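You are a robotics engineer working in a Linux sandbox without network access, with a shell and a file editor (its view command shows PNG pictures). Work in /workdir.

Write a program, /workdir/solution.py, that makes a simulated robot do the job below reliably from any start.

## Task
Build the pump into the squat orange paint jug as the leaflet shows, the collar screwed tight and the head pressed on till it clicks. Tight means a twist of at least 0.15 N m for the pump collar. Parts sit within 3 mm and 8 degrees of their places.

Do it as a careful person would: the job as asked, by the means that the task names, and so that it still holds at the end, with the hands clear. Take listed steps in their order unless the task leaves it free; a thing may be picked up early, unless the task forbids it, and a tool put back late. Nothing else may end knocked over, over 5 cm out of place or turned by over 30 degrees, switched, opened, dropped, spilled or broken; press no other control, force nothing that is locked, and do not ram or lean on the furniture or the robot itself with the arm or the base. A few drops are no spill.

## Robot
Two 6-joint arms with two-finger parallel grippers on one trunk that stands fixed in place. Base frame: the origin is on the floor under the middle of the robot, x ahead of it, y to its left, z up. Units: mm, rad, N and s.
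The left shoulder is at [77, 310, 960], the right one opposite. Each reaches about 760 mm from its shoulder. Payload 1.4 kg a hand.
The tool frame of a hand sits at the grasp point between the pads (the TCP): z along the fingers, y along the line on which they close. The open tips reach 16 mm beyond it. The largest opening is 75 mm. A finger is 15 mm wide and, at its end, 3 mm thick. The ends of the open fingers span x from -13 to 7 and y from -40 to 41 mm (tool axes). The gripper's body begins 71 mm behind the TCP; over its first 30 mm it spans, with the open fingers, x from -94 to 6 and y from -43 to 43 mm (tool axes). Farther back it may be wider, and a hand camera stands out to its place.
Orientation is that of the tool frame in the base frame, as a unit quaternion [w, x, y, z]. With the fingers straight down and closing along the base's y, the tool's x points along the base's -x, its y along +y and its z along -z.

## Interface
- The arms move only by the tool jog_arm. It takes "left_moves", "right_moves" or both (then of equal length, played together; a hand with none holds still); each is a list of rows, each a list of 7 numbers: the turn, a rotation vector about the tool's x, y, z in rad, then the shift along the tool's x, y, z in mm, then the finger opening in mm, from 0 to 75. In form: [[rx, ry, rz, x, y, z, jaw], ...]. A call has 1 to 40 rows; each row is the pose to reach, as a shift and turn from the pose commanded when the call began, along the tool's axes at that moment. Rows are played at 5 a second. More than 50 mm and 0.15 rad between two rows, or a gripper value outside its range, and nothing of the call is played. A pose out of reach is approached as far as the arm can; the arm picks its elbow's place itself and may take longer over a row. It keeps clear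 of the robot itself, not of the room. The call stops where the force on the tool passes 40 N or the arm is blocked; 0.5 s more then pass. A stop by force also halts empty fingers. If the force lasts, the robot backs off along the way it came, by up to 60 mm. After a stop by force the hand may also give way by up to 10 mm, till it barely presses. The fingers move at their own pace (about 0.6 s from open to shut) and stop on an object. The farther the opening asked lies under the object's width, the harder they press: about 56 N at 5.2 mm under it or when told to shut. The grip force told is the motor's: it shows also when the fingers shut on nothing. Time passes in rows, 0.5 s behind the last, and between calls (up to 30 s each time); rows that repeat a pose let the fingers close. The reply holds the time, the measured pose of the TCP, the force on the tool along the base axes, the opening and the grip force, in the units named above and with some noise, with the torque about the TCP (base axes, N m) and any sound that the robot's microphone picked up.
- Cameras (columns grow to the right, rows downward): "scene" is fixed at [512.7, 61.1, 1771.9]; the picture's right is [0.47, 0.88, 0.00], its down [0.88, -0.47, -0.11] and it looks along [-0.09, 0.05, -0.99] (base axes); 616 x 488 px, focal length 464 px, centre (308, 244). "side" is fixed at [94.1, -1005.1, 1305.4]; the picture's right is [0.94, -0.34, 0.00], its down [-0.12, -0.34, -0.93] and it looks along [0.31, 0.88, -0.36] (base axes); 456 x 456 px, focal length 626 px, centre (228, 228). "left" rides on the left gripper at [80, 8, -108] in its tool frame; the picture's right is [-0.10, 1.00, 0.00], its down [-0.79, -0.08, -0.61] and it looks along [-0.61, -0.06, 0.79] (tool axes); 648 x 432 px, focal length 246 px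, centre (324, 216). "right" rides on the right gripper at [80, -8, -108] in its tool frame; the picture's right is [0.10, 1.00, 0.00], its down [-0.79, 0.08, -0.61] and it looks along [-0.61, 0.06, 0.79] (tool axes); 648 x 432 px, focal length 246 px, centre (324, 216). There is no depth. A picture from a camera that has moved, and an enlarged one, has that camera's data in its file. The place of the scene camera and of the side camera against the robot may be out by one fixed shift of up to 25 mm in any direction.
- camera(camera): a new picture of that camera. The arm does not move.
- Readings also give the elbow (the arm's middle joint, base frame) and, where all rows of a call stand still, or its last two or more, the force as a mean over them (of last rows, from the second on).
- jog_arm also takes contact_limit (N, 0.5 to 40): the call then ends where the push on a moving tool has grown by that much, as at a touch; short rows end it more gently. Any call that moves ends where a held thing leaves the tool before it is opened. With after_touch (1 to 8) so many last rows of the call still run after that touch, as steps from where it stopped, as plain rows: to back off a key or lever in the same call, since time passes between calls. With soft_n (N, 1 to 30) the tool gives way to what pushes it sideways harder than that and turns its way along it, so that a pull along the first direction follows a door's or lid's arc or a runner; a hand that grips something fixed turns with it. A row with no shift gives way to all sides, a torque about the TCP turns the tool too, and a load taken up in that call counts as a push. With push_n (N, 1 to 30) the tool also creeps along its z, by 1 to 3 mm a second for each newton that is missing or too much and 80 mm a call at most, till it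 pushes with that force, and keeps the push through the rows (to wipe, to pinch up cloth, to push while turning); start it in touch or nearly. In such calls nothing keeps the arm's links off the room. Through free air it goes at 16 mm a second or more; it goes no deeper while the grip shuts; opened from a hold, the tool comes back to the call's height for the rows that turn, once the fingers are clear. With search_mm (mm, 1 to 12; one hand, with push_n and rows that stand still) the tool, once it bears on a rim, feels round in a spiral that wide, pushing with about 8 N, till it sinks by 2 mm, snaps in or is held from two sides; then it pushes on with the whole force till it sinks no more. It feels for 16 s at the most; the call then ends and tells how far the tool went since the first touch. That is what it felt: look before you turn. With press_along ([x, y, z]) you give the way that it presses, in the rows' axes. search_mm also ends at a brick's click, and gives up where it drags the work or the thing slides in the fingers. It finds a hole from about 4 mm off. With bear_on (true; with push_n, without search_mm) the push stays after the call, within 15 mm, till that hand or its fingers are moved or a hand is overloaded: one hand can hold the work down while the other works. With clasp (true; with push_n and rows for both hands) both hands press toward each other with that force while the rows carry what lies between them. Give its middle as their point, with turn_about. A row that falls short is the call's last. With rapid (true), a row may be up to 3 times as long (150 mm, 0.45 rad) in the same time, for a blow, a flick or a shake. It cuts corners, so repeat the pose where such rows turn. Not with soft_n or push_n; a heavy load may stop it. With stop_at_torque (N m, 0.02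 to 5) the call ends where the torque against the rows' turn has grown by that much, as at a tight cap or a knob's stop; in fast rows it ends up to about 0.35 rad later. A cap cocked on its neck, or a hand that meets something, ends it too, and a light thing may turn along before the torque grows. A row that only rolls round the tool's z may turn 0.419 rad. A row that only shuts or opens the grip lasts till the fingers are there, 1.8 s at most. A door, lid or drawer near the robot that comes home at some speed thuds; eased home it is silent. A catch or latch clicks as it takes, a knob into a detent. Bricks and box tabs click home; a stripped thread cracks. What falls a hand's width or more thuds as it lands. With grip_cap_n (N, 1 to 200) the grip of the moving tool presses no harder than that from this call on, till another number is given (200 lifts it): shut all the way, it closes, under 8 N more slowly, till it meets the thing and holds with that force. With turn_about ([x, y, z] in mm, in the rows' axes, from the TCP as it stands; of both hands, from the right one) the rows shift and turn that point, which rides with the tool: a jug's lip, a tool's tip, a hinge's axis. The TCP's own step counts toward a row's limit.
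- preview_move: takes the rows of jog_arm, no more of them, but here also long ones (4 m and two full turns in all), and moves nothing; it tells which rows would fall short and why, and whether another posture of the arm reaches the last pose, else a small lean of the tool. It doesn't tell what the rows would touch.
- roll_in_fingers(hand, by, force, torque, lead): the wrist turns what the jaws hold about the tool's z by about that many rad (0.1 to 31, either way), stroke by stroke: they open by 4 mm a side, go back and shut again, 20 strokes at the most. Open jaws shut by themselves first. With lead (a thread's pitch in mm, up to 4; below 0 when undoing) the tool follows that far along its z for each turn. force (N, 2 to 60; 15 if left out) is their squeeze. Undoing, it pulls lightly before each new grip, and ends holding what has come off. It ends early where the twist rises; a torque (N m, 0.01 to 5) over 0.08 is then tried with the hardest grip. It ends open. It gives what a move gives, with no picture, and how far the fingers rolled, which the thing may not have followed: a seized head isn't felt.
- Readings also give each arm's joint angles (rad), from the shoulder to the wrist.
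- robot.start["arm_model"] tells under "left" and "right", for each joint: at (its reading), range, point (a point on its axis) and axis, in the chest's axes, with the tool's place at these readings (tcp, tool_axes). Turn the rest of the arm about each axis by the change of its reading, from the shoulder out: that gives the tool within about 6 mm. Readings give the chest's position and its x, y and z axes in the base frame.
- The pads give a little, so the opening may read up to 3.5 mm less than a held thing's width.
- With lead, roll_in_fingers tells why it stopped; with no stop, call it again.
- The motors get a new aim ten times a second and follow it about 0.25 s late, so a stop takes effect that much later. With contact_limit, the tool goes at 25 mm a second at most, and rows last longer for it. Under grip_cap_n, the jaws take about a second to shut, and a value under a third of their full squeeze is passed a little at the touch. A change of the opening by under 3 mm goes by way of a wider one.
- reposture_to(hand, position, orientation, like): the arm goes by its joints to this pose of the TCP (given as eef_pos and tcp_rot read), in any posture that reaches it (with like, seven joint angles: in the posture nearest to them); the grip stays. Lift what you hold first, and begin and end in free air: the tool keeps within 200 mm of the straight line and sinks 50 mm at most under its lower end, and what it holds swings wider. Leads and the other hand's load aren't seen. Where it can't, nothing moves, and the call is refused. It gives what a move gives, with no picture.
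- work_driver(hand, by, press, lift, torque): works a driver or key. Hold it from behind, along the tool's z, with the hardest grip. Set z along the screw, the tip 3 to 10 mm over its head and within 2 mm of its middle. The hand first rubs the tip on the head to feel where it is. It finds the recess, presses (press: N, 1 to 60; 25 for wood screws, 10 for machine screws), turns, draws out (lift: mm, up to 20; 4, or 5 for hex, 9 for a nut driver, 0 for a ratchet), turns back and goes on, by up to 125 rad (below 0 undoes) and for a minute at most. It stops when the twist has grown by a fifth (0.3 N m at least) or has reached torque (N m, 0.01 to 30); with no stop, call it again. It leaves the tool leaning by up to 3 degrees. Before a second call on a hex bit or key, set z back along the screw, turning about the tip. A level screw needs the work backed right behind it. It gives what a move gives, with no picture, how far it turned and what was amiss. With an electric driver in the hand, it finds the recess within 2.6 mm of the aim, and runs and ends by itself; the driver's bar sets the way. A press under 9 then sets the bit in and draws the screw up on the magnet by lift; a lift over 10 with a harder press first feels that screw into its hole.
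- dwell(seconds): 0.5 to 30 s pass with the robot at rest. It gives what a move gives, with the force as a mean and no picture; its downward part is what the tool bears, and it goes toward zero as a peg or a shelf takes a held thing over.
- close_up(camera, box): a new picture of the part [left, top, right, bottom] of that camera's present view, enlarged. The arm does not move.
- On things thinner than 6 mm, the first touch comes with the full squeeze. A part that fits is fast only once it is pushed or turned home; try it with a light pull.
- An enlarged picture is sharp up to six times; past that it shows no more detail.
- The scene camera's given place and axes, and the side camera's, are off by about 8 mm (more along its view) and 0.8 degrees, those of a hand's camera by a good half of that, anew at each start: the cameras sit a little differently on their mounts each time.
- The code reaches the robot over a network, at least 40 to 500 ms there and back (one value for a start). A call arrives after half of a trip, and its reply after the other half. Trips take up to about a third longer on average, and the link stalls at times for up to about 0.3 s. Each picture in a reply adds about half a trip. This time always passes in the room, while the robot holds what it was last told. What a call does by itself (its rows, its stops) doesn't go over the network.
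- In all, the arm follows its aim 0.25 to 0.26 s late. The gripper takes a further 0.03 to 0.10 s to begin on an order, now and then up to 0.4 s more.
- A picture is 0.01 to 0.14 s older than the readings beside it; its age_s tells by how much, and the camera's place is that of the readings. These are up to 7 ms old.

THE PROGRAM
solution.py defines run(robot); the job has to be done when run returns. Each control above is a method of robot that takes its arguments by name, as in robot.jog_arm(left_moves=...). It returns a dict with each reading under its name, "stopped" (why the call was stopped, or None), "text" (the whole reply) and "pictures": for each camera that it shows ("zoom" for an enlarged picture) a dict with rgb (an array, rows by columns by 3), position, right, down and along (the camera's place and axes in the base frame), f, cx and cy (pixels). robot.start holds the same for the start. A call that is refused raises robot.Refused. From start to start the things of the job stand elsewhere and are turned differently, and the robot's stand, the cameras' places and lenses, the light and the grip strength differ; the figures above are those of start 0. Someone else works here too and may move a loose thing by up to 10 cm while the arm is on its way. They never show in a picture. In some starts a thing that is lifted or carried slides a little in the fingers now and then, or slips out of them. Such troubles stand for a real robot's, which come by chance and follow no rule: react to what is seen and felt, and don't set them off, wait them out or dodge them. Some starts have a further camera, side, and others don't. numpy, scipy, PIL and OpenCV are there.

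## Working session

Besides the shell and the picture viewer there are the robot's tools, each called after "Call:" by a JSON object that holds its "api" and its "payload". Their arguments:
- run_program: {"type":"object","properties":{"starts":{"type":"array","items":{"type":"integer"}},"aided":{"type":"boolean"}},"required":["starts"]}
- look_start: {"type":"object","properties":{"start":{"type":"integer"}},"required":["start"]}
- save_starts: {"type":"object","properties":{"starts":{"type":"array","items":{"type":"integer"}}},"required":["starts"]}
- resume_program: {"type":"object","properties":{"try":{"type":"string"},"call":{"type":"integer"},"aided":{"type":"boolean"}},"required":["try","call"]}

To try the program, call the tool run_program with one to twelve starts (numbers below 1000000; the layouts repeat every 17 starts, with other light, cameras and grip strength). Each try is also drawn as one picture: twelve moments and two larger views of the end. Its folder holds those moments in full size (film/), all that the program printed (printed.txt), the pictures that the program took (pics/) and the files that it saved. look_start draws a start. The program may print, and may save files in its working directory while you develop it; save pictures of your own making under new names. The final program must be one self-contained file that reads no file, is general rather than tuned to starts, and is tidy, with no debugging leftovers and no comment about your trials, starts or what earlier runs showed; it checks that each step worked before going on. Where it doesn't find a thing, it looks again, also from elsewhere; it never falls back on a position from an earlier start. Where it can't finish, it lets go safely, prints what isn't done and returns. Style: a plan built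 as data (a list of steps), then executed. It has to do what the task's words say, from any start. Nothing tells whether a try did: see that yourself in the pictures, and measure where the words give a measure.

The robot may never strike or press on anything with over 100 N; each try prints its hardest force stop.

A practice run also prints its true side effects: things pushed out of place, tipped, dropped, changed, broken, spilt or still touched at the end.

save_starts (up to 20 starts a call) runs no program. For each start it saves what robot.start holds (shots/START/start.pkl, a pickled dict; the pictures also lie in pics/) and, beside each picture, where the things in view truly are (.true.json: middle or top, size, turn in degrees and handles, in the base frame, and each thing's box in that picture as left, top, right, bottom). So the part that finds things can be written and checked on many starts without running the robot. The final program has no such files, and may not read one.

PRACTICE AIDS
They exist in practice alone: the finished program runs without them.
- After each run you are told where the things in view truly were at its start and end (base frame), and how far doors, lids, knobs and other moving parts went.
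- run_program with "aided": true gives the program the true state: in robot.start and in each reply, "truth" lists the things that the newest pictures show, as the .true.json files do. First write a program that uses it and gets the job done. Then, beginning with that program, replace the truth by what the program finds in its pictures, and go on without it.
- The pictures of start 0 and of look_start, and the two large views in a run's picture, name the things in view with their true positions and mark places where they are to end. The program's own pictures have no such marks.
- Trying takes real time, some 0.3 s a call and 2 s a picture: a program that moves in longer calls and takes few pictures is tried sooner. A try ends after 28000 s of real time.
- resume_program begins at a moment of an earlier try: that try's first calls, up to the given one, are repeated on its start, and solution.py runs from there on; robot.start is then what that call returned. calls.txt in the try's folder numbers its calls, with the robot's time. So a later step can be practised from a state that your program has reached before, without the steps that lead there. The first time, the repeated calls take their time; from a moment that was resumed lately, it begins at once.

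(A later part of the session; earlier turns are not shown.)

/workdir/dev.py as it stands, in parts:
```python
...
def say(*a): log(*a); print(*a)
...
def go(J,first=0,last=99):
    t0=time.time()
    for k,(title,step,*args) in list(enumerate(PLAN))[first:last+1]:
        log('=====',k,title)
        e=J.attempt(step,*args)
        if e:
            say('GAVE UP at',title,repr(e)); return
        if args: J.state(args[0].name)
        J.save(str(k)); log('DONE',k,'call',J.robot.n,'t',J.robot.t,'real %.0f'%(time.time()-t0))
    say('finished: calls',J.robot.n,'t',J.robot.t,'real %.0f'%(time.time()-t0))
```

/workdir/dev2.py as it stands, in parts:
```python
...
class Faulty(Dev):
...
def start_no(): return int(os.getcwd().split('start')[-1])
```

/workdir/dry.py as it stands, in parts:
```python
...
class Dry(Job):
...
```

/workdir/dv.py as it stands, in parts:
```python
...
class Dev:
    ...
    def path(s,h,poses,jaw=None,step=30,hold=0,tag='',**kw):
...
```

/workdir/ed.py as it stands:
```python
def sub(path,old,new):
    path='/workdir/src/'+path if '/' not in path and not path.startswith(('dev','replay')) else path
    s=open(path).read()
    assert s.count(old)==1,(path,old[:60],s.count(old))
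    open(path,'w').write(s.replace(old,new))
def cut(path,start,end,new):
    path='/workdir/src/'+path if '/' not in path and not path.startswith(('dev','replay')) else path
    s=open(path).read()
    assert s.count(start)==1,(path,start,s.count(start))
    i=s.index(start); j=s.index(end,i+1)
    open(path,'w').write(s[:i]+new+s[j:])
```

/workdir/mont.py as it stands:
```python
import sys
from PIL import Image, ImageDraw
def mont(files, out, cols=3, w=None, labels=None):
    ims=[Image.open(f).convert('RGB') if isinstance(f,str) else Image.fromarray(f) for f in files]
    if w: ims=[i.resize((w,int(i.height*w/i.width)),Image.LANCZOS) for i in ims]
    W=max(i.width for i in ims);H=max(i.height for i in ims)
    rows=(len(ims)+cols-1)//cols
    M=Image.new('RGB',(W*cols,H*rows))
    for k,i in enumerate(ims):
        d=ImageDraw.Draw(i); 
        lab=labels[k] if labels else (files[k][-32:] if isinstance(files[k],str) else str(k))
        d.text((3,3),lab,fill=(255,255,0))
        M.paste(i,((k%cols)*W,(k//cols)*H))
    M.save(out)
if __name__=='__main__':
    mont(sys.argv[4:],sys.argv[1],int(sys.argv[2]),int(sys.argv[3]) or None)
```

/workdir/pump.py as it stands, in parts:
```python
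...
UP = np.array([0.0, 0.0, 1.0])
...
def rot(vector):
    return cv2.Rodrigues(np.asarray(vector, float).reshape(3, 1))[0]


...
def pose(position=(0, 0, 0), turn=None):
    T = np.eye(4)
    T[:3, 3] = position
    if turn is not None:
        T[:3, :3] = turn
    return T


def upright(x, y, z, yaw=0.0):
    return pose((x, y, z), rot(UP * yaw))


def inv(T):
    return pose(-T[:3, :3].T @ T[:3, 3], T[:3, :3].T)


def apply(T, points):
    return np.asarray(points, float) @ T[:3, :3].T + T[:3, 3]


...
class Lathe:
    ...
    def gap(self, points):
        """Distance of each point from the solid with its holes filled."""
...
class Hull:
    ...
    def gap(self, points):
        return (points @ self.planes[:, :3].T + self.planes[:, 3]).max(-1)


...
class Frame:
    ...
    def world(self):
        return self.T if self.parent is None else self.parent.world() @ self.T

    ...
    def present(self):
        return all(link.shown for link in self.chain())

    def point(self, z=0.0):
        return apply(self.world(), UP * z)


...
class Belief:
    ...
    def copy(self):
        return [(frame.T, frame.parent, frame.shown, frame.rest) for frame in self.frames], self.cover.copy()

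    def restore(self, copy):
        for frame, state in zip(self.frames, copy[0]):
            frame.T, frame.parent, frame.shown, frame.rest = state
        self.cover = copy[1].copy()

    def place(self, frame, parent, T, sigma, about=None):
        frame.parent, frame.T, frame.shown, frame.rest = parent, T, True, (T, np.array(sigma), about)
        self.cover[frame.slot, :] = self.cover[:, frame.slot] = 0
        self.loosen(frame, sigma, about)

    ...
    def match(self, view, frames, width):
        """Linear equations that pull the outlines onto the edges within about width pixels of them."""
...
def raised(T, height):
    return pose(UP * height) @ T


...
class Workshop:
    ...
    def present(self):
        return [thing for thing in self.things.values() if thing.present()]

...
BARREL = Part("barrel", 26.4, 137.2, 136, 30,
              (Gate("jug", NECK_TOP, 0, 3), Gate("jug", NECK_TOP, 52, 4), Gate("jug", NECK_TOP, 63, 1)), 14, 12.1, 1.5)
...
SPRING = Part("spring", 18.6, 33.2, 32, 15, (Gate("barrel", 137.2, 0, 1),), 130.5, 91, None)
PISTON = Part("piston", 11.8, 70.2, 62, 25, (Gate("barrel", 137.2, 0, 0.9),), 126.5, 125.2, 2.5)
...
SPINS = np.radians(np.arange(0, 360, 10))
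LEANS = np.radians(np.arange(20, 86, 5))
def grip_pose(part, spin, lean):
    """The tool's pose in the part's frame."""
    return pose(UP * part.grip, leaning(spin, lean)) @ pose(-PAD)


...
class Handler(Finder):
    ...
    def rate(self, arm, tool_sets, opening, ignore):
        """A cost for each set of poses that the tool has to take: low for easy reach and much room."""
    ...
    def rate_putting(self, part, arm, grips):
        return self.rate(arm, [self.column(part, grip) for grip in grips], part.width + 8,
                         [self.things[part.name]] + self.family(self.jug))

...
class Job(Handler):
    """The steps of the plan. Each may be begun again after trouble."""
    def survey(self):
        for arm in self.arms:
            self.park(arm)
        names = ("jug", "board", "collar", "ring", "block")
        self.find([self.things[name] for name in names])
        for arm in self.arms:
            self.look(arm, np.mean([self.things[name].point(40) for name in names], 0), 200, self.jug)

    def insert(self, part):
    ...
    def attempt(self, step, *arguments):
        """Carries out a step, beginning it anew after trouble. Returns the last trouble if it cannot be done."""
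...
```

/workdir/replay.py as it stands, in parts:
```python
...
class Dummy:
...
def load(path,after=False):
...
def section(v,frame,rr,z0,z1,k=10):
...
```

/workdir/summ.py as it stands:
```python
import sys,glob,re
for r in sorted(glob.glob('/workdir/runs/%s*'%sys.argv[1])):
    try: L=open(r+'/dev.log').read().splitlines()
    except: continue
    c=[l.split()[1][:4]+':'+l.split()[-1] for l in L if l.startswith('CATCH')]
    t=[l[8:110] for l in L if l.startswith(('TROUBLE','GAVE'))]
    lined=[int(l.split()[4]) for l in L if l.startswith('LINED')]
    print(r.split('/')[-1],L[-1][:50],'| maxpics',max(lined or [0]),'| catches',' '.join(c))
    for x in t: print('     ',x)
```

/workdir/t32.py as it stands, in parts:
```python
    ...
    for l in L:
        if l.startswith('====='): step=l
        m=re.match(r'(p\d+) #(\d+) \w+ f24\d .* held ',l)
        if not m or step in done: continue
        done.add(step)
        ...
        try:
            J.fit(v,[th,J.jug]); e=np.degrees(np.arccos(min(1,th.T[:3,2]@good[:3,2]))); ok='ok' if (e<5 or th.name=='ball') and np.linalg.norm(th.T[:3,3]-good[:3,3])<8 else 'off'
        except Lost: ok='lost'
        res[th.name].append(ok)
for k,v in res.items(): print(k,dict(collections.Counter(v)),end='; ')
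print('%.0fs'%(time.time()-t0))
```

```bash
cd /workdir && python3 - <<'E'
s=open('t32.py').read()
s=s.replace(r"m=re.match(r'(p\d+) #(\d+) \w+ f24\d .* held ',l)",r"m=re.match(r'(p\d+) #(\d+) \w+ f(\d+) .* held ',l); wide+=bool(m and int(m[3])<260 and m[2]!=last); last=m[2] if m else last")
s=s.replace("if l.startswith('====='): step=l","if l.startswith('====='): step=l; wide=0; last=0")
s=s.replace("if not m or step in done: continue","if not m or step in done or wide<2 or int(m[3])<260: continue")
s=s.replace("J.fit(v,[th,J.jug]);","rep=J.fit(v,[th,J.jug]);").replace("        except Lost: ok='lost'\n","        except Lost: ok='lost'\n        if ok!='ok': print(r[-4:],m[1],th.name,ok,'tip %.0f left %.0f'%(tip,e),th.T[:3,3]-good[:3,3],rep[th])\n")
open('t33.py','w').write(s)
E
export OMP_NUM_THREADS=1; python3 t33.py 0 & python3 t33.py 1; wait
```

```text
4004 p103 ring off tip 18 left 8 [-1.8 -0.3 -1.4] (np.int64(77), np.float64(0.996671568039606))
4010 p041 spring off tip 15 left 7 [ 0.5  1.2 -3.4] (np.int64(172), np.float64(0.9316302511151865))
4012 p044 spring off tip 12 left 5 [ 1.4  2.6 -0.5] (np.int64(194), np.float64(0.7935303255195588))
4012 p113 ring off tip 19 left 40 [-2.4  0.6 -1.7] (np.int64(80), np.float64(0.8290103543119183))
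barrel {'ok': 6}; ball {'ok': 6}; spring {'ok': 4, 'off': 2}; piston {'ok': 6}; collar {'ok': 6}; ring {'off': 2, 'ok': 4}; head {'ok': 6}; 56s
4003 p114 ring off tip 20 left 6 [-1.3 -0.1 -1.3] (np.int64(81), np.float64(0.9952030982957848))
4005 p039 spring off tip 9 left 14 [ 1.8  0.9 -1.6] (np.int64(191), np.float64(0.7889835928332797))
4005 p100 ring off tip 16 left 6 [-0.9 -0.   0.1] (np.int64(82), np.float64(0.9679939621773669))
4011 p043 spring off tip 18 left 5 [-0.9  2.5 -2.1] (np.int64(168), np.float64(0.8770739301600671))
4011 p109 ring off tip 24 left 42 [-1.9 -0.4 -9.4] (np.int64(53), np.float64(0.8814503973582014))
4013 p030 ball off tip 11 left 11 [-3.3  0.6 -9.5] (np.int64(10), np.float64(0.40040528423710037))
barrel {'ok': 6}; ball {'ok': 5, 'off': 1}; spring {'ok': 4, 'off': 2}; piston {'ok': 6}; collar {'ok': 6}; ring {'off': 3, 'ok': 3}; head {'ok': 6}; 58s
```

```bash
cd /workdir && grep -l "left the tool" runs/*/dev.log; grep -h -B4 "left the tool" runs/03[0-4]*/dev.log | cut -c1-170; grep -c ok v/dry_c.txt; grep -v "ok .*\[\]" v/dry_c.txt | cut -c1-260; python3 - <<'E'
from replay import *
J=Job(Dummy(0)); print(J.arms[0].range.round(2).tolist())
E
```

```text
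runs/032_start1020/dev.log
runs/037_start4012/dev.log
SINK barrel 75.7 -14.0 -> 64.7 off 0.4 tilt 0.3
  #46 bear l 6 push 0 asked [ -0.    0.2 -14. ] err [-0.6 -0.2  1.4] F [ 0.  -0.4  1.1] T10 [0.5 0.2 0.2] w 25.3
p024 #47 right f1337 0.8s dtool [-0.  0. -0.] held [ 0.   0.   0.1 -0.1 -0.   0.2] jug:256/0.97 barrel:411/0.96 leftF:9/0.97 leftF:88/0.98 rightF:93/0.92
SINK barrel 64.7 -14.0 -> 52.1 off 0.7 tilt 0.4
  #48 EVENT jog_arm ['stopped in row 8 (left hand): the held thing left the tool; the commanded pose is now the measured one']
75
152   ok 26s ['s4 TROUBLE the piston has tipped in the fingers']
154   ok 27s ['s8 TROUBLE the ring has tipped in the fingers']
166 ring+turn [ 471.6 -204.1] ok 24s ['s8 TROUBLE the ring has tipped in the fingers']
[[-2.58, 3.02], [-1.54, 2.06], [0.03, 3.05], [-1.54, 1.54], [0.03, 3.11], [-2.06, 2.06]]
```

```bash
cd /workdir && cat > t34.py <<'E'
import sys; sys.argv=['x']
from dry import *
res=collections.defaultdict(list)
for seed in range(34):
    J=Dry(seed*17+seed%17); J.survey(); R=J.R
    for part,tilt in ((BARREL,5.4),(SPRING,0),(PISTON,-4.1)):
        th=J.things[part.name]; home=th.point(); c=J.belief.copy()
        skin=th.solids[0].skin(); T=pose(turn=rot([0,np.radians(90-tilt),0]))@pose(-UP*part.height/2); T[2,3]-=apply(T,skin)[:,2].min()
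        for _ in range(200):
            p=home+(J.jug.point()-home)*R.uniform(0,1.1)+R.normal(0,50,3); J.belief.place(th,J.table,upright(p[0],p[1],0,R.uniform(0,7))@T,[0]*6)
            P=apply(th.world(),skin)
            if all(s.gap(apply(inv(o.world()),P)).min()>1 for o in J.present() if o is not th for s in o.solids): break
        best=[]
        for arm in J.arms:
            off=max(0,10.5-(th.point(part.grip)[2]-740))
            G=np.array([pose((-off,0,0))@grip_pose(part,0,l) for l in LEANS])
            tk=J.rate(arm,[[raised(th.world()@g,z) for z in(0,40)] for g in G],part.width+14,[th])
            for g,t,l in zip(G,tk,LEANS):
                if np.isfinite(t) and np.isfinite(J.rate_putting(part,arm,[upright(0,0,0,s)@g for s in SPINS]).min()): best.append((arm.side[0],round(np.degrees(l))))
        res[part.name].append(bool(best)); J.belief.restore(c)
print({k:np.mean(v).round(2) for k,v in res.items()})
E
python3 t34.py
```

```text
{'barrel': np.float64(0.15), 'spring': np.float64(0.06), 'piston': np.float64(0.03)}
```

```bash
cd /workdir && pkill -f dry.py; python3 - <<'E'
from ed import *
sub('dev.py',"""            say('GAVE UP at',title,repr(e)); return""","""            say('GAVE UP at',title,repr(e))
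            for arm in J.arms: J.attempt(Job.put_back,arm)
            say('withdrew',J.attempt(Job.withdraw)); return""")
E
cat > solution.py <<'E'
import sys; sys.path.insert(0,'/workdir')
from dev2 import *
F={3020:{'over':['piston','collar','ring','head']},3021:{'low':['piston','collar','ring','head']},3022:{'low':['spring']},3023:{'lifted':['barrel']},
   3024:{'lifted':['collar','ring','head']},3025:{'over':['barrel','ring','head'],'low':['collar']}}
def run(robot):
    J=Faulty(robot); J.faults=F.get(start_no(),{}); go(J)
E
```

```text
(no output)
```

Call:
{"api": "run_program", "payload": {"starts": [3020,3021,3022,3023,3024,3025,4015,4016,4017,4018,4019,4020]}}

```text
start 3020: the program ran to its end; ended at 1215 s after 592 calls; force stops 0; side effects: none; picture: runs/038_start3020/film.png
truly, at the start (base frame, mm): squat paint jug middle [555.0, -72.0, 807.0], turned -98.0 degrees; pump barrel middle [520.0, 140.0, 820.0], turned -73.0 degrees; valve ball middle [489.0, 53.0, 761.0], turned -163.0 degrees; pump spring middle [541.0, 68.0, 769.0], turned -163.0 degrees; pump piston middle [467.0, 125.0, 787.0], turned -163.0 degrees; dose ring middle [393.0, -197.0, 746.0], turned -145.0 degrees; pump collar middle [414.0, -104.0, 756.0], turned -53.0 degrees; pump head middle [520.0, -212.0, 776.0], turned -25.0 degrees; drying board middle [506.0, 100.0, 787.0], turned -73.0 degrees
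truly, at the end (base frame, mm): squat paint jug middle [553.0, -71.0, 807.0], turned -107.0 degrees; pump barrel middle [552.0, -71.0, 820.0], turned -107.0 degrees; pump spring middle [552.0, -71.0, 848.0], turned 175.0 degrees; pump piston middle [552.0, -71.0, 900.0], turned 153.0 degrees; dose ring middle [552.0, -72.0, 900.0], turned -102.0 degrees; pump collar middle [553.0, -71.0, 877.0], turned -3.0 degrees; pump head middle [522.0, -78.0, 928.0], turned -79.0 degrees; peg block middle [522.0, -206.0, 758.0], turned -115.0 degrees; drying board middle [505.0, 100.0, 787.0], turned -73.0 degrees
INJECT over piston call 144
TROUBLE call 146 pic 60 Lost('it has lost the piston')
INJECT over collar call 170
TROUBLE call 172 pic 72 Lost('it has lost the collar')
TROUBLE call 264 pic 103 Trouble('the collar is not tight')
INJECT over ring call 311
TROUBLE call 313 pic 121 Lost('it has lost the ring')
INJECT over head call 355
TROUBLE call 357 pic 138 Lost('it has lost the head')
TROUBLE call 416 pic 190 Lost('it has lost the head')
TROUBLE call 474 pic 242 Lost('it has lost the head')
TROUBLE call 532 pic 294 Lost('it has lost the head')
GAVE UP at press the head on till it clicks Lost('it has lost the head')
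withdrew None

start 3021: the program ran to its end; ended at 797 s after 370 calls; force stops 0; side effects: none; picture: runs/038_start3021/film.png
truly, at the start (base frame, mm): squat paint jug middle [567.0, -79.0, 807.0], turned -56.0 degrees; pump barrel middle [486.0, 187.0, 820.0], turned -85.0 degrees; valve ball middle [438.0, 107.0, 761.0], turned -175.0 degrees; pump spring middle [492.0, 112.0, 769.0], turned -175.0 degrees; pump piston middle [431.0, 182.0, 787.0], turned -175.0 degrees; dose ring middle [487.0, -311.0, 746.0], turned -147.0 degrees; pump collar middle [434.0, -174.0, 756.0], turned -127.0 degrees; pump head middle [573.0, -231.0, 776.0], turned 14.0 degrees; drying board middle [464.0, 150.0, 787.0], turned -85.0 degrees
truly, at the end (base frame, mm): squat paint jug middle [564.0, -78.0, 807.0], turned -64.0 degrees; pump barrel middle [565.0, -79.0, 820.0], turned -128.0 degrees; valve ball middle [565.0, -79.0, 821.0], turned 82.0 degrees; pump spring middle [565.0, -78.0, 848.0], turned 152.0 degrees; pump piston middle [565.0, -78.0, 900.0], turned 140.0 degrees; dose ring middle [564.0, -79.0, 900.0], turned -126.0 degrees; pump collar middle [564.0, -78.0, 877.0], turned 35.0 degrees; pump head middle [541.0, -90.0, 937.0], turned -65.0 degrees; drying board middle [463.0, 150.0, 787.0], turned -85.0 degrees; peg block middle [568.0, -224.0, 758.0], turned -73.0 degrees
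INJECT low piston call 122
TROUBLE call 125 pic 48 Lost('it has lost the piston')
INJECT low collar call 165
INJECT low ring call 276
TROUBLE call 279 pic 100 Lost('it has lost the ring')
INJECT low head call 325
TROUBLE call 328 pic 118 Lost('it has lost the head')
finished: calls 370 t 797.3 real 1281

start 3022: the program ran to its end; ended at 806 s after 364 calls; force stops 0; side effects: none; picture: runs/038_start3022/film.png
truly, at the start (base frame, mm): squat paint jug middle [575.0, -28.0, 807.0], turned -98.0 degrees; pump barrel middle [498.0, 205.0, 820.0], turned -68.0 degrees; valve ball middle [474.0, 115.0, 761.0], turned -158.0 degrees; pump spring middle [525.0, 135.0, 769.0], turned -158.0 degrees; pump piston middle [447.0, 184.0, 787.0], turned -158.0 degrees; dose ring middle [381.0, -277.0, 746.0], turned 177.0 degrees; pump collar middle [452.0, -71.0, 756.0], turned -125.0 degrees; pump head middle [526.0, -218.0, 776.0], turned -34.0 degrees; peg block middle [530.0, -212.0, 758.0], turned -124.0 degrees; drying board middle [487.0, 163.0, 787.0], turned -68.0 degrees
truly, at the end (base frame, mm): squat paint jug middle [572.0, -26.0, 807.0], turned -113.0 degrees; pump barrel middle [573.0, -26.0, 820.0], turned -106.0 degrees; valve ball middle [573.0, -26.0, 821.0], turned 179.0 degrees; pump spring middle [572.0, -26.0, 848.0], turned 126.0 degrees; pump piston middle [572.0, -26.0, 900.0], turned 152.0 degrees; dose ring middle [572.0, -26.0, 900.0], turned -114.0 degrees; pump collar middle [572.0, -26.0, 877.0], turned 26.0 degrees; pump head middle [548.0, -15.0, 936.0], turned -113.0 degrees; drying board middle [485.0, 164.0, 787.0], turned -68.0 degrees; peg block middle [529.0, -212.0, 758.0], turned -123.0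 degrees
INJECT low spring call 92
TROUBLE call 95 pic 36 Lost('it has lost the spring')
finished: calls 364 t 806.0 real 1342

start 3023: the program ran to its end; ended at 915 s after 402 calls; force stops 0; side effects: none; picture: runs/038_start3023/film.png
truly, at the start (base frame, mm): squat paint jug middle [542.0, -64.0, 807.0], turned -104.0 degrees; pump barrel middle [516.0, 200.0, 820.0], turned -91.0 degrees; valve ball middle [460.0, 125.0, 761.0], turned 179.0 degrees; pump spring middle [515.0, 125.0, 769.0], turned 179.0 degrees; pump piston middle [461.0, 200.0, 787.0], turned 179.0 degrees; dose ring middle [505.0, -167.0, 746.0], turned 159.0 degrees; pump collar middle [410.0, -207.0, 756.0], turned -62.0 degrees; pump head middle [524.0, -274.0, 776.0], turned -38.0 degrees; drying board middle [491.0, 165.0, 787.0], turned -91.0 degrees; peg block middle [528.0, -269.0, 758.0], turned -128.0 degrees
truly, at the end (base frame, mm): squat paint jug middle [542.0, -57.0, 807.0], turned -119.0 degrees; pump barrel middle [542.0, -57.0, 820.0], turned -150.0 degrees; valve ball middle [542.0, -57.0, 821.0], turned 164.0 degrees; pump spring middle [542.0, -57.0, 848.0], turned 122.0 degrees; pump piston middle [542.0, -57.0, 900.0], turned 51.0 degrees; dose ring middle [542.0, -57.0, 900.0], turned 169.0 degrees; pump collar middle [542.0, -57.0, 877.0], turned 101.0 degrees; pump head middle [519.0, -44.0, 936.0], turned -119.0 degrees; drying board middle [490.0, 165.0, 787.0], turned -90.0 degrees; peg block middle [527.0, -269.0, 758.0], turned -128.0 degrees
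INJECT lifted barrel call 20
TROUBLE call 22 pic 12 Lost('it has lost the barrel')
finished: calls 402 t 915.0 real 1562

start 3024: the program ran to its end; ended at 915 s after 565 calls; force stops 0; side effects: none; picture: runs/038_start3024/film.png
truly, at the start (base frame, mm): squat paint jug middle [549.0, -79.0, 807.0], turned -124.0 degrees; pump barrel middle [576.0, 180.0, 820.0], turned -84.0 degrees; valve ball middle [529.0, 99.0, 761.0], turned -174.0 degrees; pump spring middle [584.0, 105.0, 769.0], turned -174.0 degrees; pump piston middle [522.0, 174.0, 787.0], turned -174.0 degrees; dose ring middle [434.0, -278.0, 746.0], turned 178.0 degrees; pump collar middle [429.0, -157.0, 756.0], turned -100.0 degrees; pump head middle [512.0, -261.0, 776.0], turned 15.0 degrees; peg block middle [510.0, -254.0, 758.0], turned -75.0 degrees; drying board middle [555.0, 142.0, 787.0], turned -84.0 degrees
truly, at the end (base frame, mm): squat paint jug middle [547.0, -79.0, 807.0], turned -129.0 degrees; pump barrel middle [547.0, -78.0, 820.0], turned -119.0 degrees; valve ball middle [547.0, -78.0, 821.0], turned 155.0 degrees; pump spring middle [548.0, -79.0, 848.0], turned 163.0 degrees; pump piston middle [547.0, -79.0, 900.0], turned 154.0 degrees; dose ring middle [547.0, -79.0, 900.0], turned -146.0 degrees; pump collar middle [547.0, -79.0, 877.0], turned 70.0 degrees; pump head middle [514.0, -262.0, 779.0], turned 13.0 degrees; peg block middle [509.0, -255.0, 758.0], turned -74.0 degrees; drying board middle [554.0, 143.0, 787.0], turned -84.0 degrees
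INJECT lifted collar call 141
TROUBLE call 143 pic 61 Lost('it has lost the collar')
INJECT lifted ring call 276
TROUBLE call 278 pic 106 Lost('it has lost the ring')
INJECT lifted head call 328
TROUBLE call 330 pic 127 Lost('it has lost the head')
TROUBLE call 389 pic 179 Lost('it has lost the head')
TROUBLE call 447 pic 231 Lost('it has lost the head')
TROUBLE call 505 pic 283 Lost('it has lost the head')
GAVE UP at press the head on till it clicks Lost('it has lost the head')
withdrew None

start 3025: the program ran to its end; ended at 1013 s after 578 calls; force stops 0; side effects: none; picture: runs/038_start3025/film.png
truly, at the start (base frame, mm): squat paint jug middle [560.0, -56.0, 807.0], turned -100.0 degrees; pump barrel middle [560.0, 160.0, 820.0], turned -102.0 degrees; valve ball middle [490.0, 99.0, 761.0], turned 168.0 degrees; pump spring middle [544.0, 87.0, 769.0], turned 168.0 degrees; pump piston middle [506.0, 172.0, 787.0], turned 168.0 degrees; dose ring middle [552.0, -155.0, 746.0], turned 154.0 degrees; pump collar middle [406.0, -193.0, 756.0], turned -109.0 degrees; pump head middle [571.0, -256.0, 776.0], turned -12.0 degrees; peg block middle [572.0, -249.0, 758.0], turned -102.0 degrees
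truly, at the end (base frame, mm): squat paint jug middle [555.0, -54.0, 807.0], turned -115.0 degrees; pump barrel middle [556.0, -54.0, 820.0], turned -157.0 degrees; valve ball middle [556.0, -54.0, 821.0], turned 152.0 degrees; pump spring middle [557.0, -54.0, 848.0], turned 135.0 degrees; pump piston middle [554.0, -55.0, 900.0], turned 122.0 degrees; dose ring middle [554.0, -55.0, 900.0], turned 166.0 degrees; pump collar middle [555.0, -54.0, 877.0], turned 75.0 degrees; pump head middle [525.0, -67.0, 928.0], turned -69.0 degrees; peg block middle [572.0, -249.0, 758.0], turned -102.0 degrees; drying board middle [527.0, 132.0, 787.0], turned -101.0 degrees
INJECT over barrel call 34
TROUBLE call 36 pic 18 Lost('it has lost the barrel')
INJECT low collar call 147
INJECT over ring call 303
TROUBLE call 305 pic 108 Lost('it has lost the ring')
INJECT over head call 341
TROUBLE call 343 pic 122 Lost('it has lost the head')
TROUBLE call 402 pic 174 Lost('it has lost the head')
TROUBLE call 460 pic 226 Lost('it has lost the head')
TROUBLE call 518 pic 278 Lost('it has lost the head')
GAVE UP at press the head on till it clicks Lost('it has lost the head')
withdrew None

start 4015: the program ran to its end; ended at 884 s after 345 calls; force stops 0; side effects: none; picture: runs/038_start4015/film.png
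truly, at the start (base frame, mm): squat paint jug middle [601.0, -25.0, 807.0], turned -86.0 degrees; pump barrel middle [474.0, 198.0, 820.0], turned -105.0 degrees; valve ball middle [401.0, 140.0, 761.0], turned 165.0 degrees; pump spring middle [454.0, 126.0, 769.0], turned 165.0 degrees; pump piston middle [420.0, 212.0, 787.0], turned 165.0 degrees; dose ring middle [480.0, -302.0, 746.0], turned -172.0 degrees; pump collar middle [488.0, -181.0, 756.0], turned -82.0 degrees; pump head middle [609.0, -184.0, 776.0], turned 18.0 degrees; drying board middle [441.0, 171.0, 787.0], turned -105.0 degrees
truly, at the end (base frame, mm): squat paint jug middle [602.0, -16.0, 807.0], turned -99.0 degrees; pump barrel middle [603.0, -15.0, 820.0], turned -155.0 degrees; valve ball middle [603.0, -15.0, 821.0], turned 119.0 degrees; pump spring middle [602.0, -15.0, 848.0], turned 132.0 degrees; pump piston middle [603.0, -16.0, 900.0], turned 14.0 degrees; dose ring middle [602.0, -15.0, 900.0], turned -152.0 degrees; pump collar middle [602.0, -16.0, 877.0], turned 84.0 degrees; pump head middle [576.0, -11.0, 936.0], turned -100.0 degrees; drying board middle [441.0, 170.0, 787.0], turned -105.0 degrees
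finished: calls 345 t 883.7 real 1407

start 4016: the program ran to its end; ended at 883 s after 401 calls; force stops 0; side effects: none; picture: runs/038_start4016/film.png
truly, at the start (base frame, mm): squat paint jug middle [595.0, -62.0, 807.0], turned -150.0 degrees; pump barrel middle [581.0, 141.0, 820.0], turned -127.0 degrees; valve ball middle [492.0, 114.0, 761.0], turned 143.0 degrees; pump spring middle [536.0, 81.0, 769.0], turned 143.0 degrees; pump piston middle [538.0, 174.0, 787.0], turned 143.0 degrees; dose ring middle [301.0, -88.0, 746.0], turned 142.0 degrees; pump collar middle [372.0, -30.0, 756.0], turned -159.0 degrees; pump head middle [405.0, -137.0, 776.0], turned -28.0 degrees; drying board middle [540.0, 128.0, 787.0], turned -127.0 degrees; peg block middle [408.0, -131.0, 758.0], turned -118.0 degrees
truly, at the end (base frame, mm): squat paint jug middle [593.0, -61.0, 807.0], turned -161.0 degrees; pump barrel middle [593.0, -61.0, 820.0], turned -161.0 degrees; valve ball middle [593.0, -61.0, 821.0], turned 117.0 degrees; pump spring middle [593.0, -61.0, 848.0], turned 111.0 degrees; pump piston middle [593.0, -61.0, 900.0], turned 33.0 degrees; dose ring middle [593.0, -61.0, 900.0], turned 70.0 degrees; pump collar middle [593.0, -61.0, 877.0], turned -21.0 degrees; pump head middle [585.0, -36.0, 936.0], turned -163.0 degrees; peg block middle [409.0, -131.0, 758.0], turned -119.0 degrees; drying board middle [538.0, 129.0, 787.0], turned -126.0 degrees
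finished: calls 401 t 883.0 real 1461

start 4017: the program ran to its end; ended at 825 s after 369 calls; force stops 0; side effects: none; picture: runs/038_start4017/film.png
truly, at the start (base frame, mm): squat paint jug middle [555.0, -93.0, 807.0], turned -116.0 degrees; pump barrel middle [507.0, 103.0, 820.0], turned -93.0 degrees; valve ball middle [448.0, 32.0, 761.0], turned 177.0 degrees; pump spring middle [503.0, 29.0, 769.0], turned 177.0 degrees; pump piston middle [452.0, 107.0, 787.0], turned 177.0 degrees; dose ring middle [427.0, -298.0, 746.0], turned -175.0 degrees; pump collar middle [437.0, -189.0, 756.0], turned -74.0 degrees; pump head middle [570.0, -241.0, 776.0], turned -18.0 degrees; drying board middle [480.0, 70.0, 787.0], turned -93.0 degrees; peg block middle [572.0, -235.0, 758.0], turned -108.0 degrees
truly, at the end (base frame, mm): squat paint jug middle [552.0, -92.0, 807.0], turned -130.0 degrees; pump barrel middle [553.0, -93.0, 820.0], turned -134.0 degrees; valve ball middle [553.0, -93.0, 821.0], turned -139.0 degrees; pump spring middle [553.0, -93.0, 848.0], turned 144.0 degrees; pump piston middle [552.0, -93.0, 900.0], turned 79.0 degrees; dose ring middle [552.0, -92.0, 900.0], turned -156.0 degrees; pump collar middle [552.0, -92.0, 877.0], turned 82.0 degrees; pump head middle [532.0, -76.0, 936.0], turned -130.0 degrees; peg block middle [571.0, -235.0, 758.0], turned -107.0 degrees; drying board middle [479.0, 70.0, 787.0], turned -93.0 degrees
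finished: calls 369 t 824.7 real 1395

start 4018: the program ran to its end; ended at 706 s after 326 calls; force stops 0; side effects: none; picture: runs/038_start4018/film.png
truly, at the start (base frame, mm): squat paint jug middle [599.0, -41.0, 807.0], turned -85.0 degrees; pump barrel middle [482.0, 173.0, 820.0], turned -93.0 degrees; valve ball middle [423.0, 101.0, 761.0], turned 177.0 degrees; pump spring middle [478.0, 98.0, 769.0], turned 177.0 degrees; pump piston middle [427.0, 176.0, 787.0], turned 177.0 degrees; dose ring middle [394.0, -185.0, 746.0], turned -156.0 degrees; pump collar middle [465.0, -59.0, 756.0], turned -100.0 degrees; pump head middle [577.0, -189.0, 776.0], turned -2.0 degrees; drying board middle [455.0, 139.0, 787.0], turned -93.0 degrees
truly, at the end (base frame, mm): squat paint jug middle [598.0, -40.0, 807.0], turned -98.0 degrees; pump barrel middle [598.0, -40.0, 820.0], turned -122.0 degrees; valve ball middle [598.0, -40.0, 821.0], turned 143.0 degrees; pump spring middle [599.0, -40.0, 848.0], turned 133.0 degrees; pump piston middle [598.0, -40.0, 900.0], turned 66.0 degrees; dose ring middle [598.0, -39.0, 900.0], turned -108.0 degrees; pump collar middle [598.0, -40.0, 877.0], turned 57.0 degrees; pump head middle [571.0, -36.0, 936.0], turned -97.0 degrees; drying board middle [454.0, 140.0, 787.0], turned -93.0 degrees; peg block middle [577.0, -182.0, 758.0], turned -92.0 degrees
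finished: calls 326 t 706.3 real 1216

start 4019: the program ran to its end; ended at 776 s after 371 calls; force stops 0; side effects: none; picture: runs/038_start4019/film.png
truly, at the start (base frame, mm): squat paint jug middle [556.0, -31.0, 807.0], turned -69.0 degrees; pump barrel middle [542.0, 193.0, 820.0], turned -74.0 degrees; valve ball middle [509.0, 106.0, 761.0], turned -164.0 degrees; pump spring middle [562.0, 121.0, 769.0], turned -164.0 degrees; pump piston middle [489.0, 178.0, 787.0], turned -164.0 degrees; dose ring middle [455.0, -281.0, 746.0], turned -176.0 degrees; pump collar middle [476.0, -218.0, 756.0], turned -109.0 degrees; pump head middle [569.0, -271.0, 776.0], turned 5.0 degrees; peg block middle [569.0, -264.0, 758.0], turned -85.0 degrees
truly, at the end (base frame, mm): squat paint jug middle [554.0, -28.0, 807.0], turned -80.0 degrees; pump barrel middle [554.0, -28.0, 820.0], turned -100.0 degrees; valve ball middle [554.0, -28.0, 821.0], turned 122.0 degrees; pump spring middle [555.0, -28.0, 848.0], turned 136.0 degrees; pump piston middle [554.0, -27.0, 900.0], turned 139.0 degrees; dose ring middle [554.0, -28.0, 900.0], turned -147.0 degrees; pump collar middle [554.0, -28.0, 877.0], turned 69.0 degrees; pump head middle [527.0, -32.0, 936.0], turned -80.0 degrees; peg block middle [569.0, -264.0, 758.0], turned -85.0 degrees; drying board middle [526.0, 153.0, 787.0], turned -74.0 degrees
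finished: calls 371 t 776.1 real 1368

start 4020: the program ran to its end; ended at 895 s after 387 calls; force stops 0; side effects: none; picture: runs/038_start4020/film.png
truly, at the start (base frame, mm): squat paint jug middle [538.0, -79.0, 807.0], turned -73.0 degrees; pump barrel middle [578.0, 125.0, 820.0], turned -114.0 degrees; valve ball middle [497.0, 80.0, 761.0], turned 156.0 degrees; pump spring middle [547.0, 57.0, 769.0], turned 156.0 degrees; pump piston middle [528.0, 148.0, 787.0], turned 156.0 degrees; dose ring middle [389.0, -267.0, 746.0], turned 167.0 degrees; pump collar middle [405.0, -188.0, 756.0], turned -80.0 degrees; pump head middle [521.0, -277.0, 776.0], turned 6.0 degrees; peg block middle [521.0, -270.0, 758.0], turned -84.0 degrees; drying board middle [541.0, 104.0, 787.0], turned -114.0 degrees
truly, at the end (base frame, mm): squat paint jug middle [537.0, -77.0, 807.0], turned -80.0 degrees; pump barrel middle [537.0, -78.0, 820.0], turned -152.0 degrees; valve ball middle [537.0, -78.0, 821.0], turned 140.0 degrees; pump spring middle [537.0, -78.0, 848.0], turned 152.0 degrees; pump piston middle [536.0, -78.0, 900.0], turned 103.0 degrees; dose ring middle [537.0, -78.0, 900.0], turned 135.0 degrees; pump collar middle [537.0, -77.0, 877.0], turned 104.0 degrees; pump head middle [510.0, -82.0, 937.0], turned -80.0 degrees; peg block middle [521.0, -270.0, 758.0], turned -84.0 degrees; drying board middle [539.0, 104.0, 787.0], turned -114.0 degrees
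TROUBLE call 49 pic 24 Trouble('the barrel sticks on its way down')
TROUBLE call 86 pic 41 Trouble('the barrel sticks on its way down')
finished: calls 387 t 895.2 real 1462
```

```bash
cd /workdir; python3 summ.py 038_start4; sed -n '/===== 1 /,/===== 2/p' runs/038_start4020/dev.log | sed -n '18,100p' | cut -c1-175
```

```text
038_start4015 finished: calls 345 t 883.7 real 1407 | maxpics 4 | catches coll:133.3
038_start4016 finished: calls 401 t 883.0 real 1461 | maxpics 8 | catches coll:133.1
038_start4017 finished: calls 369 t 824.7 real 1395 | maxpics 6 | catches spri:147.7
038_start4018 finished: calls 326 t 706.3 real 1216 | maxpics 4 | catches 
038_start4019 finished: calls 371 t 776.1 real 1368 | maxpics 6 | catches coll:136.0
038_start4020 finished: calls 387 t 895.2 real 1462 | maxpics 5 | catches barr:53.1 barr:53.1 barr:52.7 barr:52.8 barr:53.1 barr:53.0
      call 49 pic 24 Trouble('the barrel sticks on its way down')
      call 86 pic 41 Trouble('the barrel sticks on its way down')
p013 #25 right f245 0.5s dtool [-2.1  0.7  1.5] held [ 0.   0.  -0.1  0.  -0.1 -0. ] jug:153/0.93 barrel:97/0.92 ball:10/0.93 spring:20/0.95 piston:35/0.98 board:121/0.99 righ
p014 #26 right f684 0.4s dtool [0.4 0.3 0.4] held [ 0.   0.  -0.1  0.  -0.1 -0. ] jug:232/0.96 barrel:213/0.98 spring:9/0.88 piston:74/0.98 board:213/0.99 rightF:130/0.98 righ
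  #27 drive l 5 asked [ -0.9  -2.1 -13.4] err [ 0.4  0.3 -0.6] F [0.1 0.5 1.3] w 25.3 q3 1.5
  #27 settle l True calls 1 from [-1.1  1.  13.4] left [-0.   0.5 -0.7] tol 2.1 2.0
p015 #28 right f1473 0.8s dtool [ 0.2  0.  -0.2] held [ 0.  -0.  -0.1 -0.  -0.   0. ] jug:477/0.98 barrel:130/0.99 spring:56/0.90 board:210/0.97 rightF:40/0.95
p016 #29 left f660 0.4s dtool [-0.1  0.1  0.1] held [ 0.  -0.   0.2  0.   0.  -0.1] barrel:286/0.96
LINED barrel 0 pics 2 off [0.2 0.3 3.4] tilt 0.2
  #30 DIP barrel 137.8 -10.4 -> 127.9 moved [-1.   0.8 -9.9] dq [ 0.8 16.4  1.6 -2.3  2.3  0.3] F [-0.3  1.9 -0.2]
  #31 drive l 10 asked [ -1.1   0.1 -41.7] err [-0.8 -0.  -0.3] F [ 0.  -0.7  0.2] w 25.3 q3 1.6
  #31 settle l True calls 1 from [-0.2  0.8 41.5] left [-0.8  0.4 -0.3] tol 2.8 2.0
p017 #32 right f1473 0.7s dtool [0.1 0.1 0.2] held [ 0.   0.   0.3  0.  -0.2 -0.1] jug:467/0.98 barrel:230/0.97 spring:55/0.93 board:211/0.97 rightF:38/0.95
p018 #33 left f768 0.5s dtool [-1.5 -1.   0.3] held [-0.  -0.   0.6 -0.  -0.1  0. ] jug:270/0.95 barrel:295/0.93
LINED barrel 52 pics 2 off [-1.2 -1.4  3.3] tilt 0.4
  #34 DIP barrel 85.7 -10.3 -> 75.3 moved [ -1.9   0.8 -10.4] dq [ 0.8 17.9  1.5 -4.  -0.2 -0.2] F [-0.4  0.   0.8]
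  #35 settle l True calls 1 from [-2.8 -0.9 -0.1] left [-0.3  0.5  1.3] tol 0.7 2.0
p019 #36 right f1473 0.7s dtool [0.1 0.1 0. ] held [ 0.  0. -0.  0. -0. -0.] jug:423/0.98 barrel:226/0.95 spring:53/0.94 board:211/0.97 rightF:38/0.95
p020 #37 left f791 0.7s dtool [ 0.3 -0.6  0.3] held [ 0.5  0.  -0.6 -0.  -0.4  0. ] jug:365/0.94 barrel:273/0.91
LINED barrel 63 pics 2 off [0.1 0.2 4.9] tilt 1.1
  #38 DIP barrel 76.3 -11.9 -> 65.3 moved [ -2.2   1.8 -11. ] dq [ 0.3 18.5  0.2 -0.1  0.6 -0.3] F [-1.   0.8  0.6]
  #39 bear l 6 push 0 asked [ -0.1   1.2 -14.2] err [ 0.2 -0.1  1.9] F [-1.7 -0.1  2.6] T10 [0.7 0.9 0.3] w 25.3
  #40 bear l 6 push 0 asked [ -0.2   0.1 -14. ] err [ 2.3 -2.  13.5] F [-1.8  2.   3.2] T10 [ 1.2  1.4 -0.6] w 25.3
CATCH barrel jug 63 53.1
  #41 DIP barrel 53.1 --6.0 -> 55.6 moved [-0.  -1.1  2.5] dq [ 2.9 -4.4  0.2  0.1  3.5 -0.5] F [ 0.7 -0.8 -1.1]
p021 #42 right f1007 0.6s dtool [0.1 0.4 0.4] held [-1.3  0.  -0.4 -0.2  4.2  0.6] jug:237/0.97 barrel:302/0.96 spring:18/0.98 board:261/0.98 leftF:25/0.84 leftF:120/0.97 righ
  #43 bear l 6 push 0 asked [ -1.7   3.9 -14.3] err [ 1.4 -1.2 11. ] F [-2.2  1.3  2.4] T10 [1.6 1.  0.5] w 25.3
CATCH barrel jug 63 53.1
  #44 DIP barrel 53.1 --6.0 -> 55.6 moved [-0.2 -0.5  2.5] dq [ 1.7 -5.  -2.1  6.   1.  -1.5] F [ 0.5 -1.  -1.6]
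p022 #45 right f1007 0.7s dtool [-0.1  0.1 -0. ] held [-0.   0.   0.1 -0.   2.   0.1] jug:238/0.98 barrel:304/0.97 spring:18/0.98 piston:8/0.89 board:265/0.98 leftF:26/0.85 le
  #46 bear l 6 push 0 asked [ -1.2   1.9 -14.1] err [ 1.6 -1.1 11.1] F [-1.6  2.2  3.8] T10 [ 1.3  1.4 -0.2] w 25.2
CATCH barrel jug 63 52.7
  #47 DIP barrel 52.7 --6.0 -> 55.4 moved [ 0.2 -1.3  2.7] dq [ 2.9 -4.   0.2 -1.5  3.1 -1.3] F [ 1.  -0.8 -0.8]
p023 #48 right f1010 0.6s dtool [0.1 0.2 0. ] held [-0.   0.   0.   0.   2.5 -0.1] jug:238/0.97 barrel:307/0.97 spring:17/0.97 board:261/0.98 leftF:26/0.85 leftF:121/0.96 righ
  #49 bear l 6 push 0 asked [ -1.1   2.1 -14.1] err [ 1.8 -1.1 11.1] F [-1.4  1.4  2.8] T10 [1.4 1.5 0. ] w 25.2
TROUBLE call 49 pic 24 Trouble('the barrel sticks on its way down')
  #50 bear l 20 push 0 asked [  0.   0. 100.] err [-0.5 -0.6 -2.7] F [-0.6 -0.4 -2.5] T10 [-0.2 -0.3  0.1] w 25.2
  #51 drive r 18 asked [-169.6 -238.    38.7] err [1.3 0.9 1.4] F [ 1.2 -0.2  1.2] w 75.0 q3 2.1
  #52 drive l 4 asked [-1.3  1.7  5.9] err [ 0.3  0.4 -3.1] F [ 0.1 -0.4 -3.2] w 25.2 q3 1.7
p024 #53 left f245 0.4s dtool [ 0.1 -0.1 -0. ] held [ 0.7 -0.1  0.2 -0.1  3.2  0.5] barrel:223/0.96 leftF:61/1.00 leftF:60/0.99
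  #54 drive r 19 asked [174.  237.1 -41.3] err [-0.  -1.2 -0.8] F [-1.2 -0.1 -0.3] w 75.0 q3 1.8
p025 #55 right f245 0.6s dtool [-0.2 -0.9 -0.7] held [ 0.   0.  -0.2  0.  -0.4 -0. ] jug:146/0.93 barrel:88/0.94 ball:10/0.93 spring:20/0.93 piston:35/0.99 board:119/0.99 righ
p026 #56 right f680 0.4s dtool [0.1 0.1 0.6] held [ 0.   0.  -0.1  0.  -0.1 -0. ] jug:234/0.96 barrel:212/0.98 spring:9/0.91 piston:74/0.98 board:213/0.99 rightF:133/0.98 righ
  #57 drive l 6 asked [ -0.9  -1.1 -15.6] err [-1.  -0.1  0.1] F [-0.5  0.6  0.9] w 25.2 q3 1.7
  #57 settle l True calls 1 from [-3.2  5.  15.3] left [-1.2 -0.1  0.1] tol 2.1 2.0
p027 #58 right f1473 0.7s dtool [0.1 0.  0. ] held [-0.   0.   0.1 -0.   0.1 -0. ] jug:489/0.98 barrel:125/0.99 spring:59/0.92 board:217/0.98
p028 #59 left f495 0.5s dtool [ 0.2 -0.4  0.3] held [ 0.2 -0.  -0.3  0.   0.1 -0. ] barrel:448/0.95 leftF:32/0.99 leftF:23/1.00
LINED barrel 0 pics 2 off [-0.6 -0.9  5. ] tilt 0.1
  #60 DIP barrel 139.4 -12.0 -> 126.2 moved [ -2.4   1.  -13.2] dq [ 1.3 20.8  1.8  0.2  0.3 -0.5] F [-1.5  0.9  0.5]
  #61 drive l 10 asked [  0.5   1.5 -40. ] err [ 0.4 -0.1  1.1] F [-0.1 -1.9  1. ] w 25.2 q3 1.8
  #61 settle l True calls 1 from [-2.2 -0.4 39.8] left [ 0.3 -0.   1. ] tol 2.8 2.0
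p029 #62 right f1473 0.6s dtool [-0.   0.3  0.2] held [ 0.1 -0.   0.1 -0.  -0.2  0.1] jug:476/0.98 barrel:233/0.96 spring:56/0.92 board:216/0.98
p030 #63 left f660 0.5s dtool [-0.   0.4  0.2] held [ 0.3 -0.   0.1  0.  -0.2 -0.1] jug:71/0.67 barrel:294/0.91
p031 #63 left f660 0.4s dtool [-0.9 -0.8  0.3] held [-0.3  0.2  4.9  0.1  1.8 -0.4] jug:57/0.90 barrel:295/0.91
  #64 settle l True calls 1 from [-0.7 -4.3 -0.6] left [-1.4 -1.7  0.8] tol 2.8 2.0
p032 #65 right f1473 0.7s dtool [ 0.4  0.4 -0. ] held [ 0.3  0.1 -2.7 -0.  -1.5  0. ] jug:481/0.98 barrel:233/0.95 spring:56/0.93 board:215/0.98
p033 #66 left f677 0.5s dtool [-0.1  0.5  0.1] held [ 0.2 -0.2  0.3  0.  -0.2 -0. ] jug:29/0.99 barrel:298/0.92
LINED barrel 52 pics 5 off [-2.3 -0.2  5.1] tilt 1.2
  #67 DIP barrel 87.5 -12.1 -> 75.8 moved [ -2.9  -0.5 -11.7] dq [ 3.1 21.9 -1.2 -2.8 -0.9  0.7] F [-0.6 -0.5  0.6]
  #69 settle l True calls 2 from [-5.  -0.9  0.4] left [-0.5 -0.1 -0.2] tol 0.7 2.0
p034 #70 right f1473 0.7s dtool [-0.1  0.3 -0. ] held [-0.1  0.  -0.2 -0.  -0.1  0. ] jug:431/0.97 barrel:229/0.95 spring:59/0.93 board:224/0.98
p035 #71 left f702 0.6s dtool [ 1.5  0.3 -0.4] held [ 0.2 -0.1 -1.   0.  -0.2 -0. ] jug:347/0.96 barrel:256/0.94
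  #72 settle l True calls 1 from [1.2 1.7 0.7] left [ 0.2 -0.4  1.4] tol 0.7 2.0
p036 #73 right f1473 0.7s dtool [ 0.1  0.1 -0. ] held [ 0.1 -0.  -0.  -0.  -0.   0. ] jug:430/0.98 barrel:229/0.95 spring:56/0.94 board:213/0.98
p037 #74 left f698 0.5s dtool [ 0.2 -0.1 -0.1] held [-0.1 -0.1 -0.2  0.  -0.1  0. ] jug:347/0.98 barrel:258/0.95
LINED barrel 63 pics 4 off [ 0.7 -0.5  5.1] tilt 0.9
  #75 DIP barrel 76.5 -12.1 -> 64.3 moved [ -2.3   1.  -12.3] dq [ 1.6 22.6 -0.5 -3.5  1.6 -0.3] F [-0.8  0.9  1.2]
  #76 bear l 6 push 0 asked [  0.8   1.1 -14.1] err [ 0.1 -0.7  2.7] F [-0.6  0.1  0.8] T10 [0.5 0.3 0.1] w 25.2
  #77 bear l 6 push 0 asked [ -0.1   0.7 -13.9] err [ 1.8 -1.7 13.3] F [-2.1  2.2  3.2] T10 [1.1 1.4 0.5] w 25.2
CATCH barrel jug 63 52.8
  #78 DIP barrel 52.8 --6.0 -> 56.3 moved [ 0.8 -0.6  3.5] dq [ 1.  -5.8 -0.1  0.2  2.5 -0.5] F [ 1.2 -0.2 -1.5]
p038 #79 right f982 0.8s dtool [ 0.1 -0.1  0. ] held [-1.3  0.  -0.6  0.   3.5 -0.3] jug:236/0.97 barrel:308/0.97 spring:25/0.98 piston:49/0.98 board:262/0.98 leftF:28/0.86 le
  #80 bear l 6 push 0 asked [ -1.6   2.  -14.2] err [ 1.2 -2.4 10.2] F [-0.1  1.2  2.2] T10 [1.1 1.4 0.3] w 25.2
CATCH barrel jug 63 53.1
  #81 DIP barrel 53.1 --6.0 -> 57.1 moved [ 0.7 -0.4  4. ] dq [ 0.6 -7.7  0.2  2.2  0.8 -1.9] F [ 0.7  0.1 -1.7]
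p039 #82 right f976 0.8s dtool [-0.1  0.2  0. ] held [-0.  -0.   0.   0.   2.8 -0.3] jug:235/0.97 barrel:306/0.98 spring:26/0.97 piston:52/0.98 board:264/0.99 leftF:29/0.87 le
  #83 bear l 6 push 0 asked [ -1.3   2.3 -14.2] err [ 1.2 -0.8  9.5] F [-1.6  1.1  3.1] T10 [ 1.1  1.3 -0.2] w 25.2
CATCH barrel jug 63 53.0
  #84 DIP barrel 53.0 --6.0 -> 57.7 moved [-0.  -0.9  4.8] dq [  3.6 -10.9  -0.    7.    6.9  -1.4] F [ 1.2 -0.9 -2.3]
p040 #85 right f970 0.8s dtool [-0.2  0.3  0.1] held [-0.  -0.   0.   0.   1.7 -0.2] jug:235/0.98 barrel:299/0.98 spring:24/0.98 piston:54/0.99 board:263/0.99 leftF:30/0.89 le
  #86 bear l 6 push 0 asked [ -0.6   1.8 -14.1] err [-0.  -1.1  8.9] F [-0.7  1.1  3.1] T10 [1.4 1.  0.3] w 25.2
TROUBLE call 86 pic 41 Trouble('the barrel sticks on its way down')
  #87 bear l 20 push 0 asked [  0.   0. 100.] err [-0.1  0.4 -1.2] F [ 0.3  0.2 -2.3] T10 [-0.1 -0.4 -0.5] w 25.2
  #88 drive l 4 asked [0.1 0.7 5. ] err [-0.5  0.2 -1.6] F [ 0.   0.6 -2.4] w 25.2 q3 1.8
p041 #89 left f245 0.4s dtool [ 0.  -0.1  0. ] held [ 1.   0.1 -0.3 -0.   1.8  0.7] barrel:243/0.97 leftF:60/1.00 leftF:57/0.99
```

```bash
cd /workdir && cat > t35.py <<'E'
from replay import *
np.set_printoptions(precision=2)
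ims=[]
for r,ps in (('038_start4020',(20,21,22,23,37,38,39,40)),):
    for p in ps:
        J,v,d=load('runs/%s/p%03d.pkl'%(r,p),True); b=J.things['barrel']; M=inv(J.jug.world())@b.world(); t=J.arms[0].tool.world()
        print(p,'at81',apply(M,UP*81.4),'tilt',np.degrees(M[:2,2]),'jug',J.jug.point(),'tool z',t[:3,2],'y',t[:3,1])
        if p in(21,23,40): ims.append(section(v,J.jug,32,110,200,6))
mont(ims,'v/m.png',3)
E
python3 t35.py; grep -h -A1 "CATCH barrel" runs/03[0-7]*/dev.log | grep CATCH | sort | uniq -c; grep -h -A2 "LINED barrel 63" runs/03[478]*/dev.log | grep DIP | awk '{print $7}' | sort -n | tr '\n' ' '
```

```text
20 at81 [  0.19  -0.16 157.7 ] tilt [ 0.15 -1.04] jug [541.27 -76.89 739.15] tool z [ 0.72 -0.58 -0.37] y [0.63 0.77 0.02]
21 at81 [  0.61  -1.45 137.26] tilt [ 1.11 -2.46] jug [541.51 -76.39 739.37] tool z [ 0.73 -0.6  -0.33] y [0.64 0.77 0.02]
22 at81 [  0.94  -0.8  136.77] tilt [ 0.26 -1.13] jug [541.41 -76.52 739.42] tool z [ 0.74 -0.62 -0.27] y [0.64 0.77 0.01]
23 at81 [  0.66  -1.25 136.9 ] tilt [ 0.43 -0.89] jug [541.6  -76.37 739.43] tool z [ 0.75 -0.62 -0.23] y [0.64 0.77 0.  ]
37 at81 [  0.39  -0.5  157.92] tilt [-0.86  0.11] jug [541.58 -76.48 739.65] tool z [ 0.76 -0.62 -0.16] y [0.63 0.77 0.  ]
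38 at81 [  0.73  -1.27 137.92] tilt [ 0.94 -0.76] jug [541.61 -76.52 739.73] tool z [ 0.76 -0.63 -0.13] y [ 0.64  0.77 -0.  ]
39 at81 [  0.44  -1.7  138.63] tilt [ 0.91 -0.65] jug [541.68 -76.39 739.71] tool z [ 0.77 -0.63 -0.08] y [0.64 0.77 0.  ]
40 at81 [  0.44  -1.55 139.09] tilt [ 0.17 -0.28] jug [541.65 -76.21 739.72] tool z [ 0.77 -0.64 -0.04] y [0.64 0.77 0.01]
      1 CATCH barrel 18.5 -4.5 -> 16.8 off 0.5 tilt 0.2
      1 CATCH barrel 54.2 -14.0 -> 54.6 off 1.6 tilt 1.6
      1 CATCH barrel 54.3 -14.0 -> 54.8 off 1.8 tilt 2.1
      1 CATCH barrel 76.3 -14.0 -> 66.3 off 4.0 tilt 0.6
      1 CATCH barrel jug 63 52.7
63.6 63.6 63.8 64.2 64.3 64.4 64.4 64.4 64.6 64.6 64.7 64.7 64.8 64.8 64.8 64.9 64.9 64.9 65.1 65.1 65.1 65.1 65.3 65.4 65.5 65.5 65.6 65.7 65.7 65.8 66.0 66.2 66.3 66.4 66.6 67.1 
```

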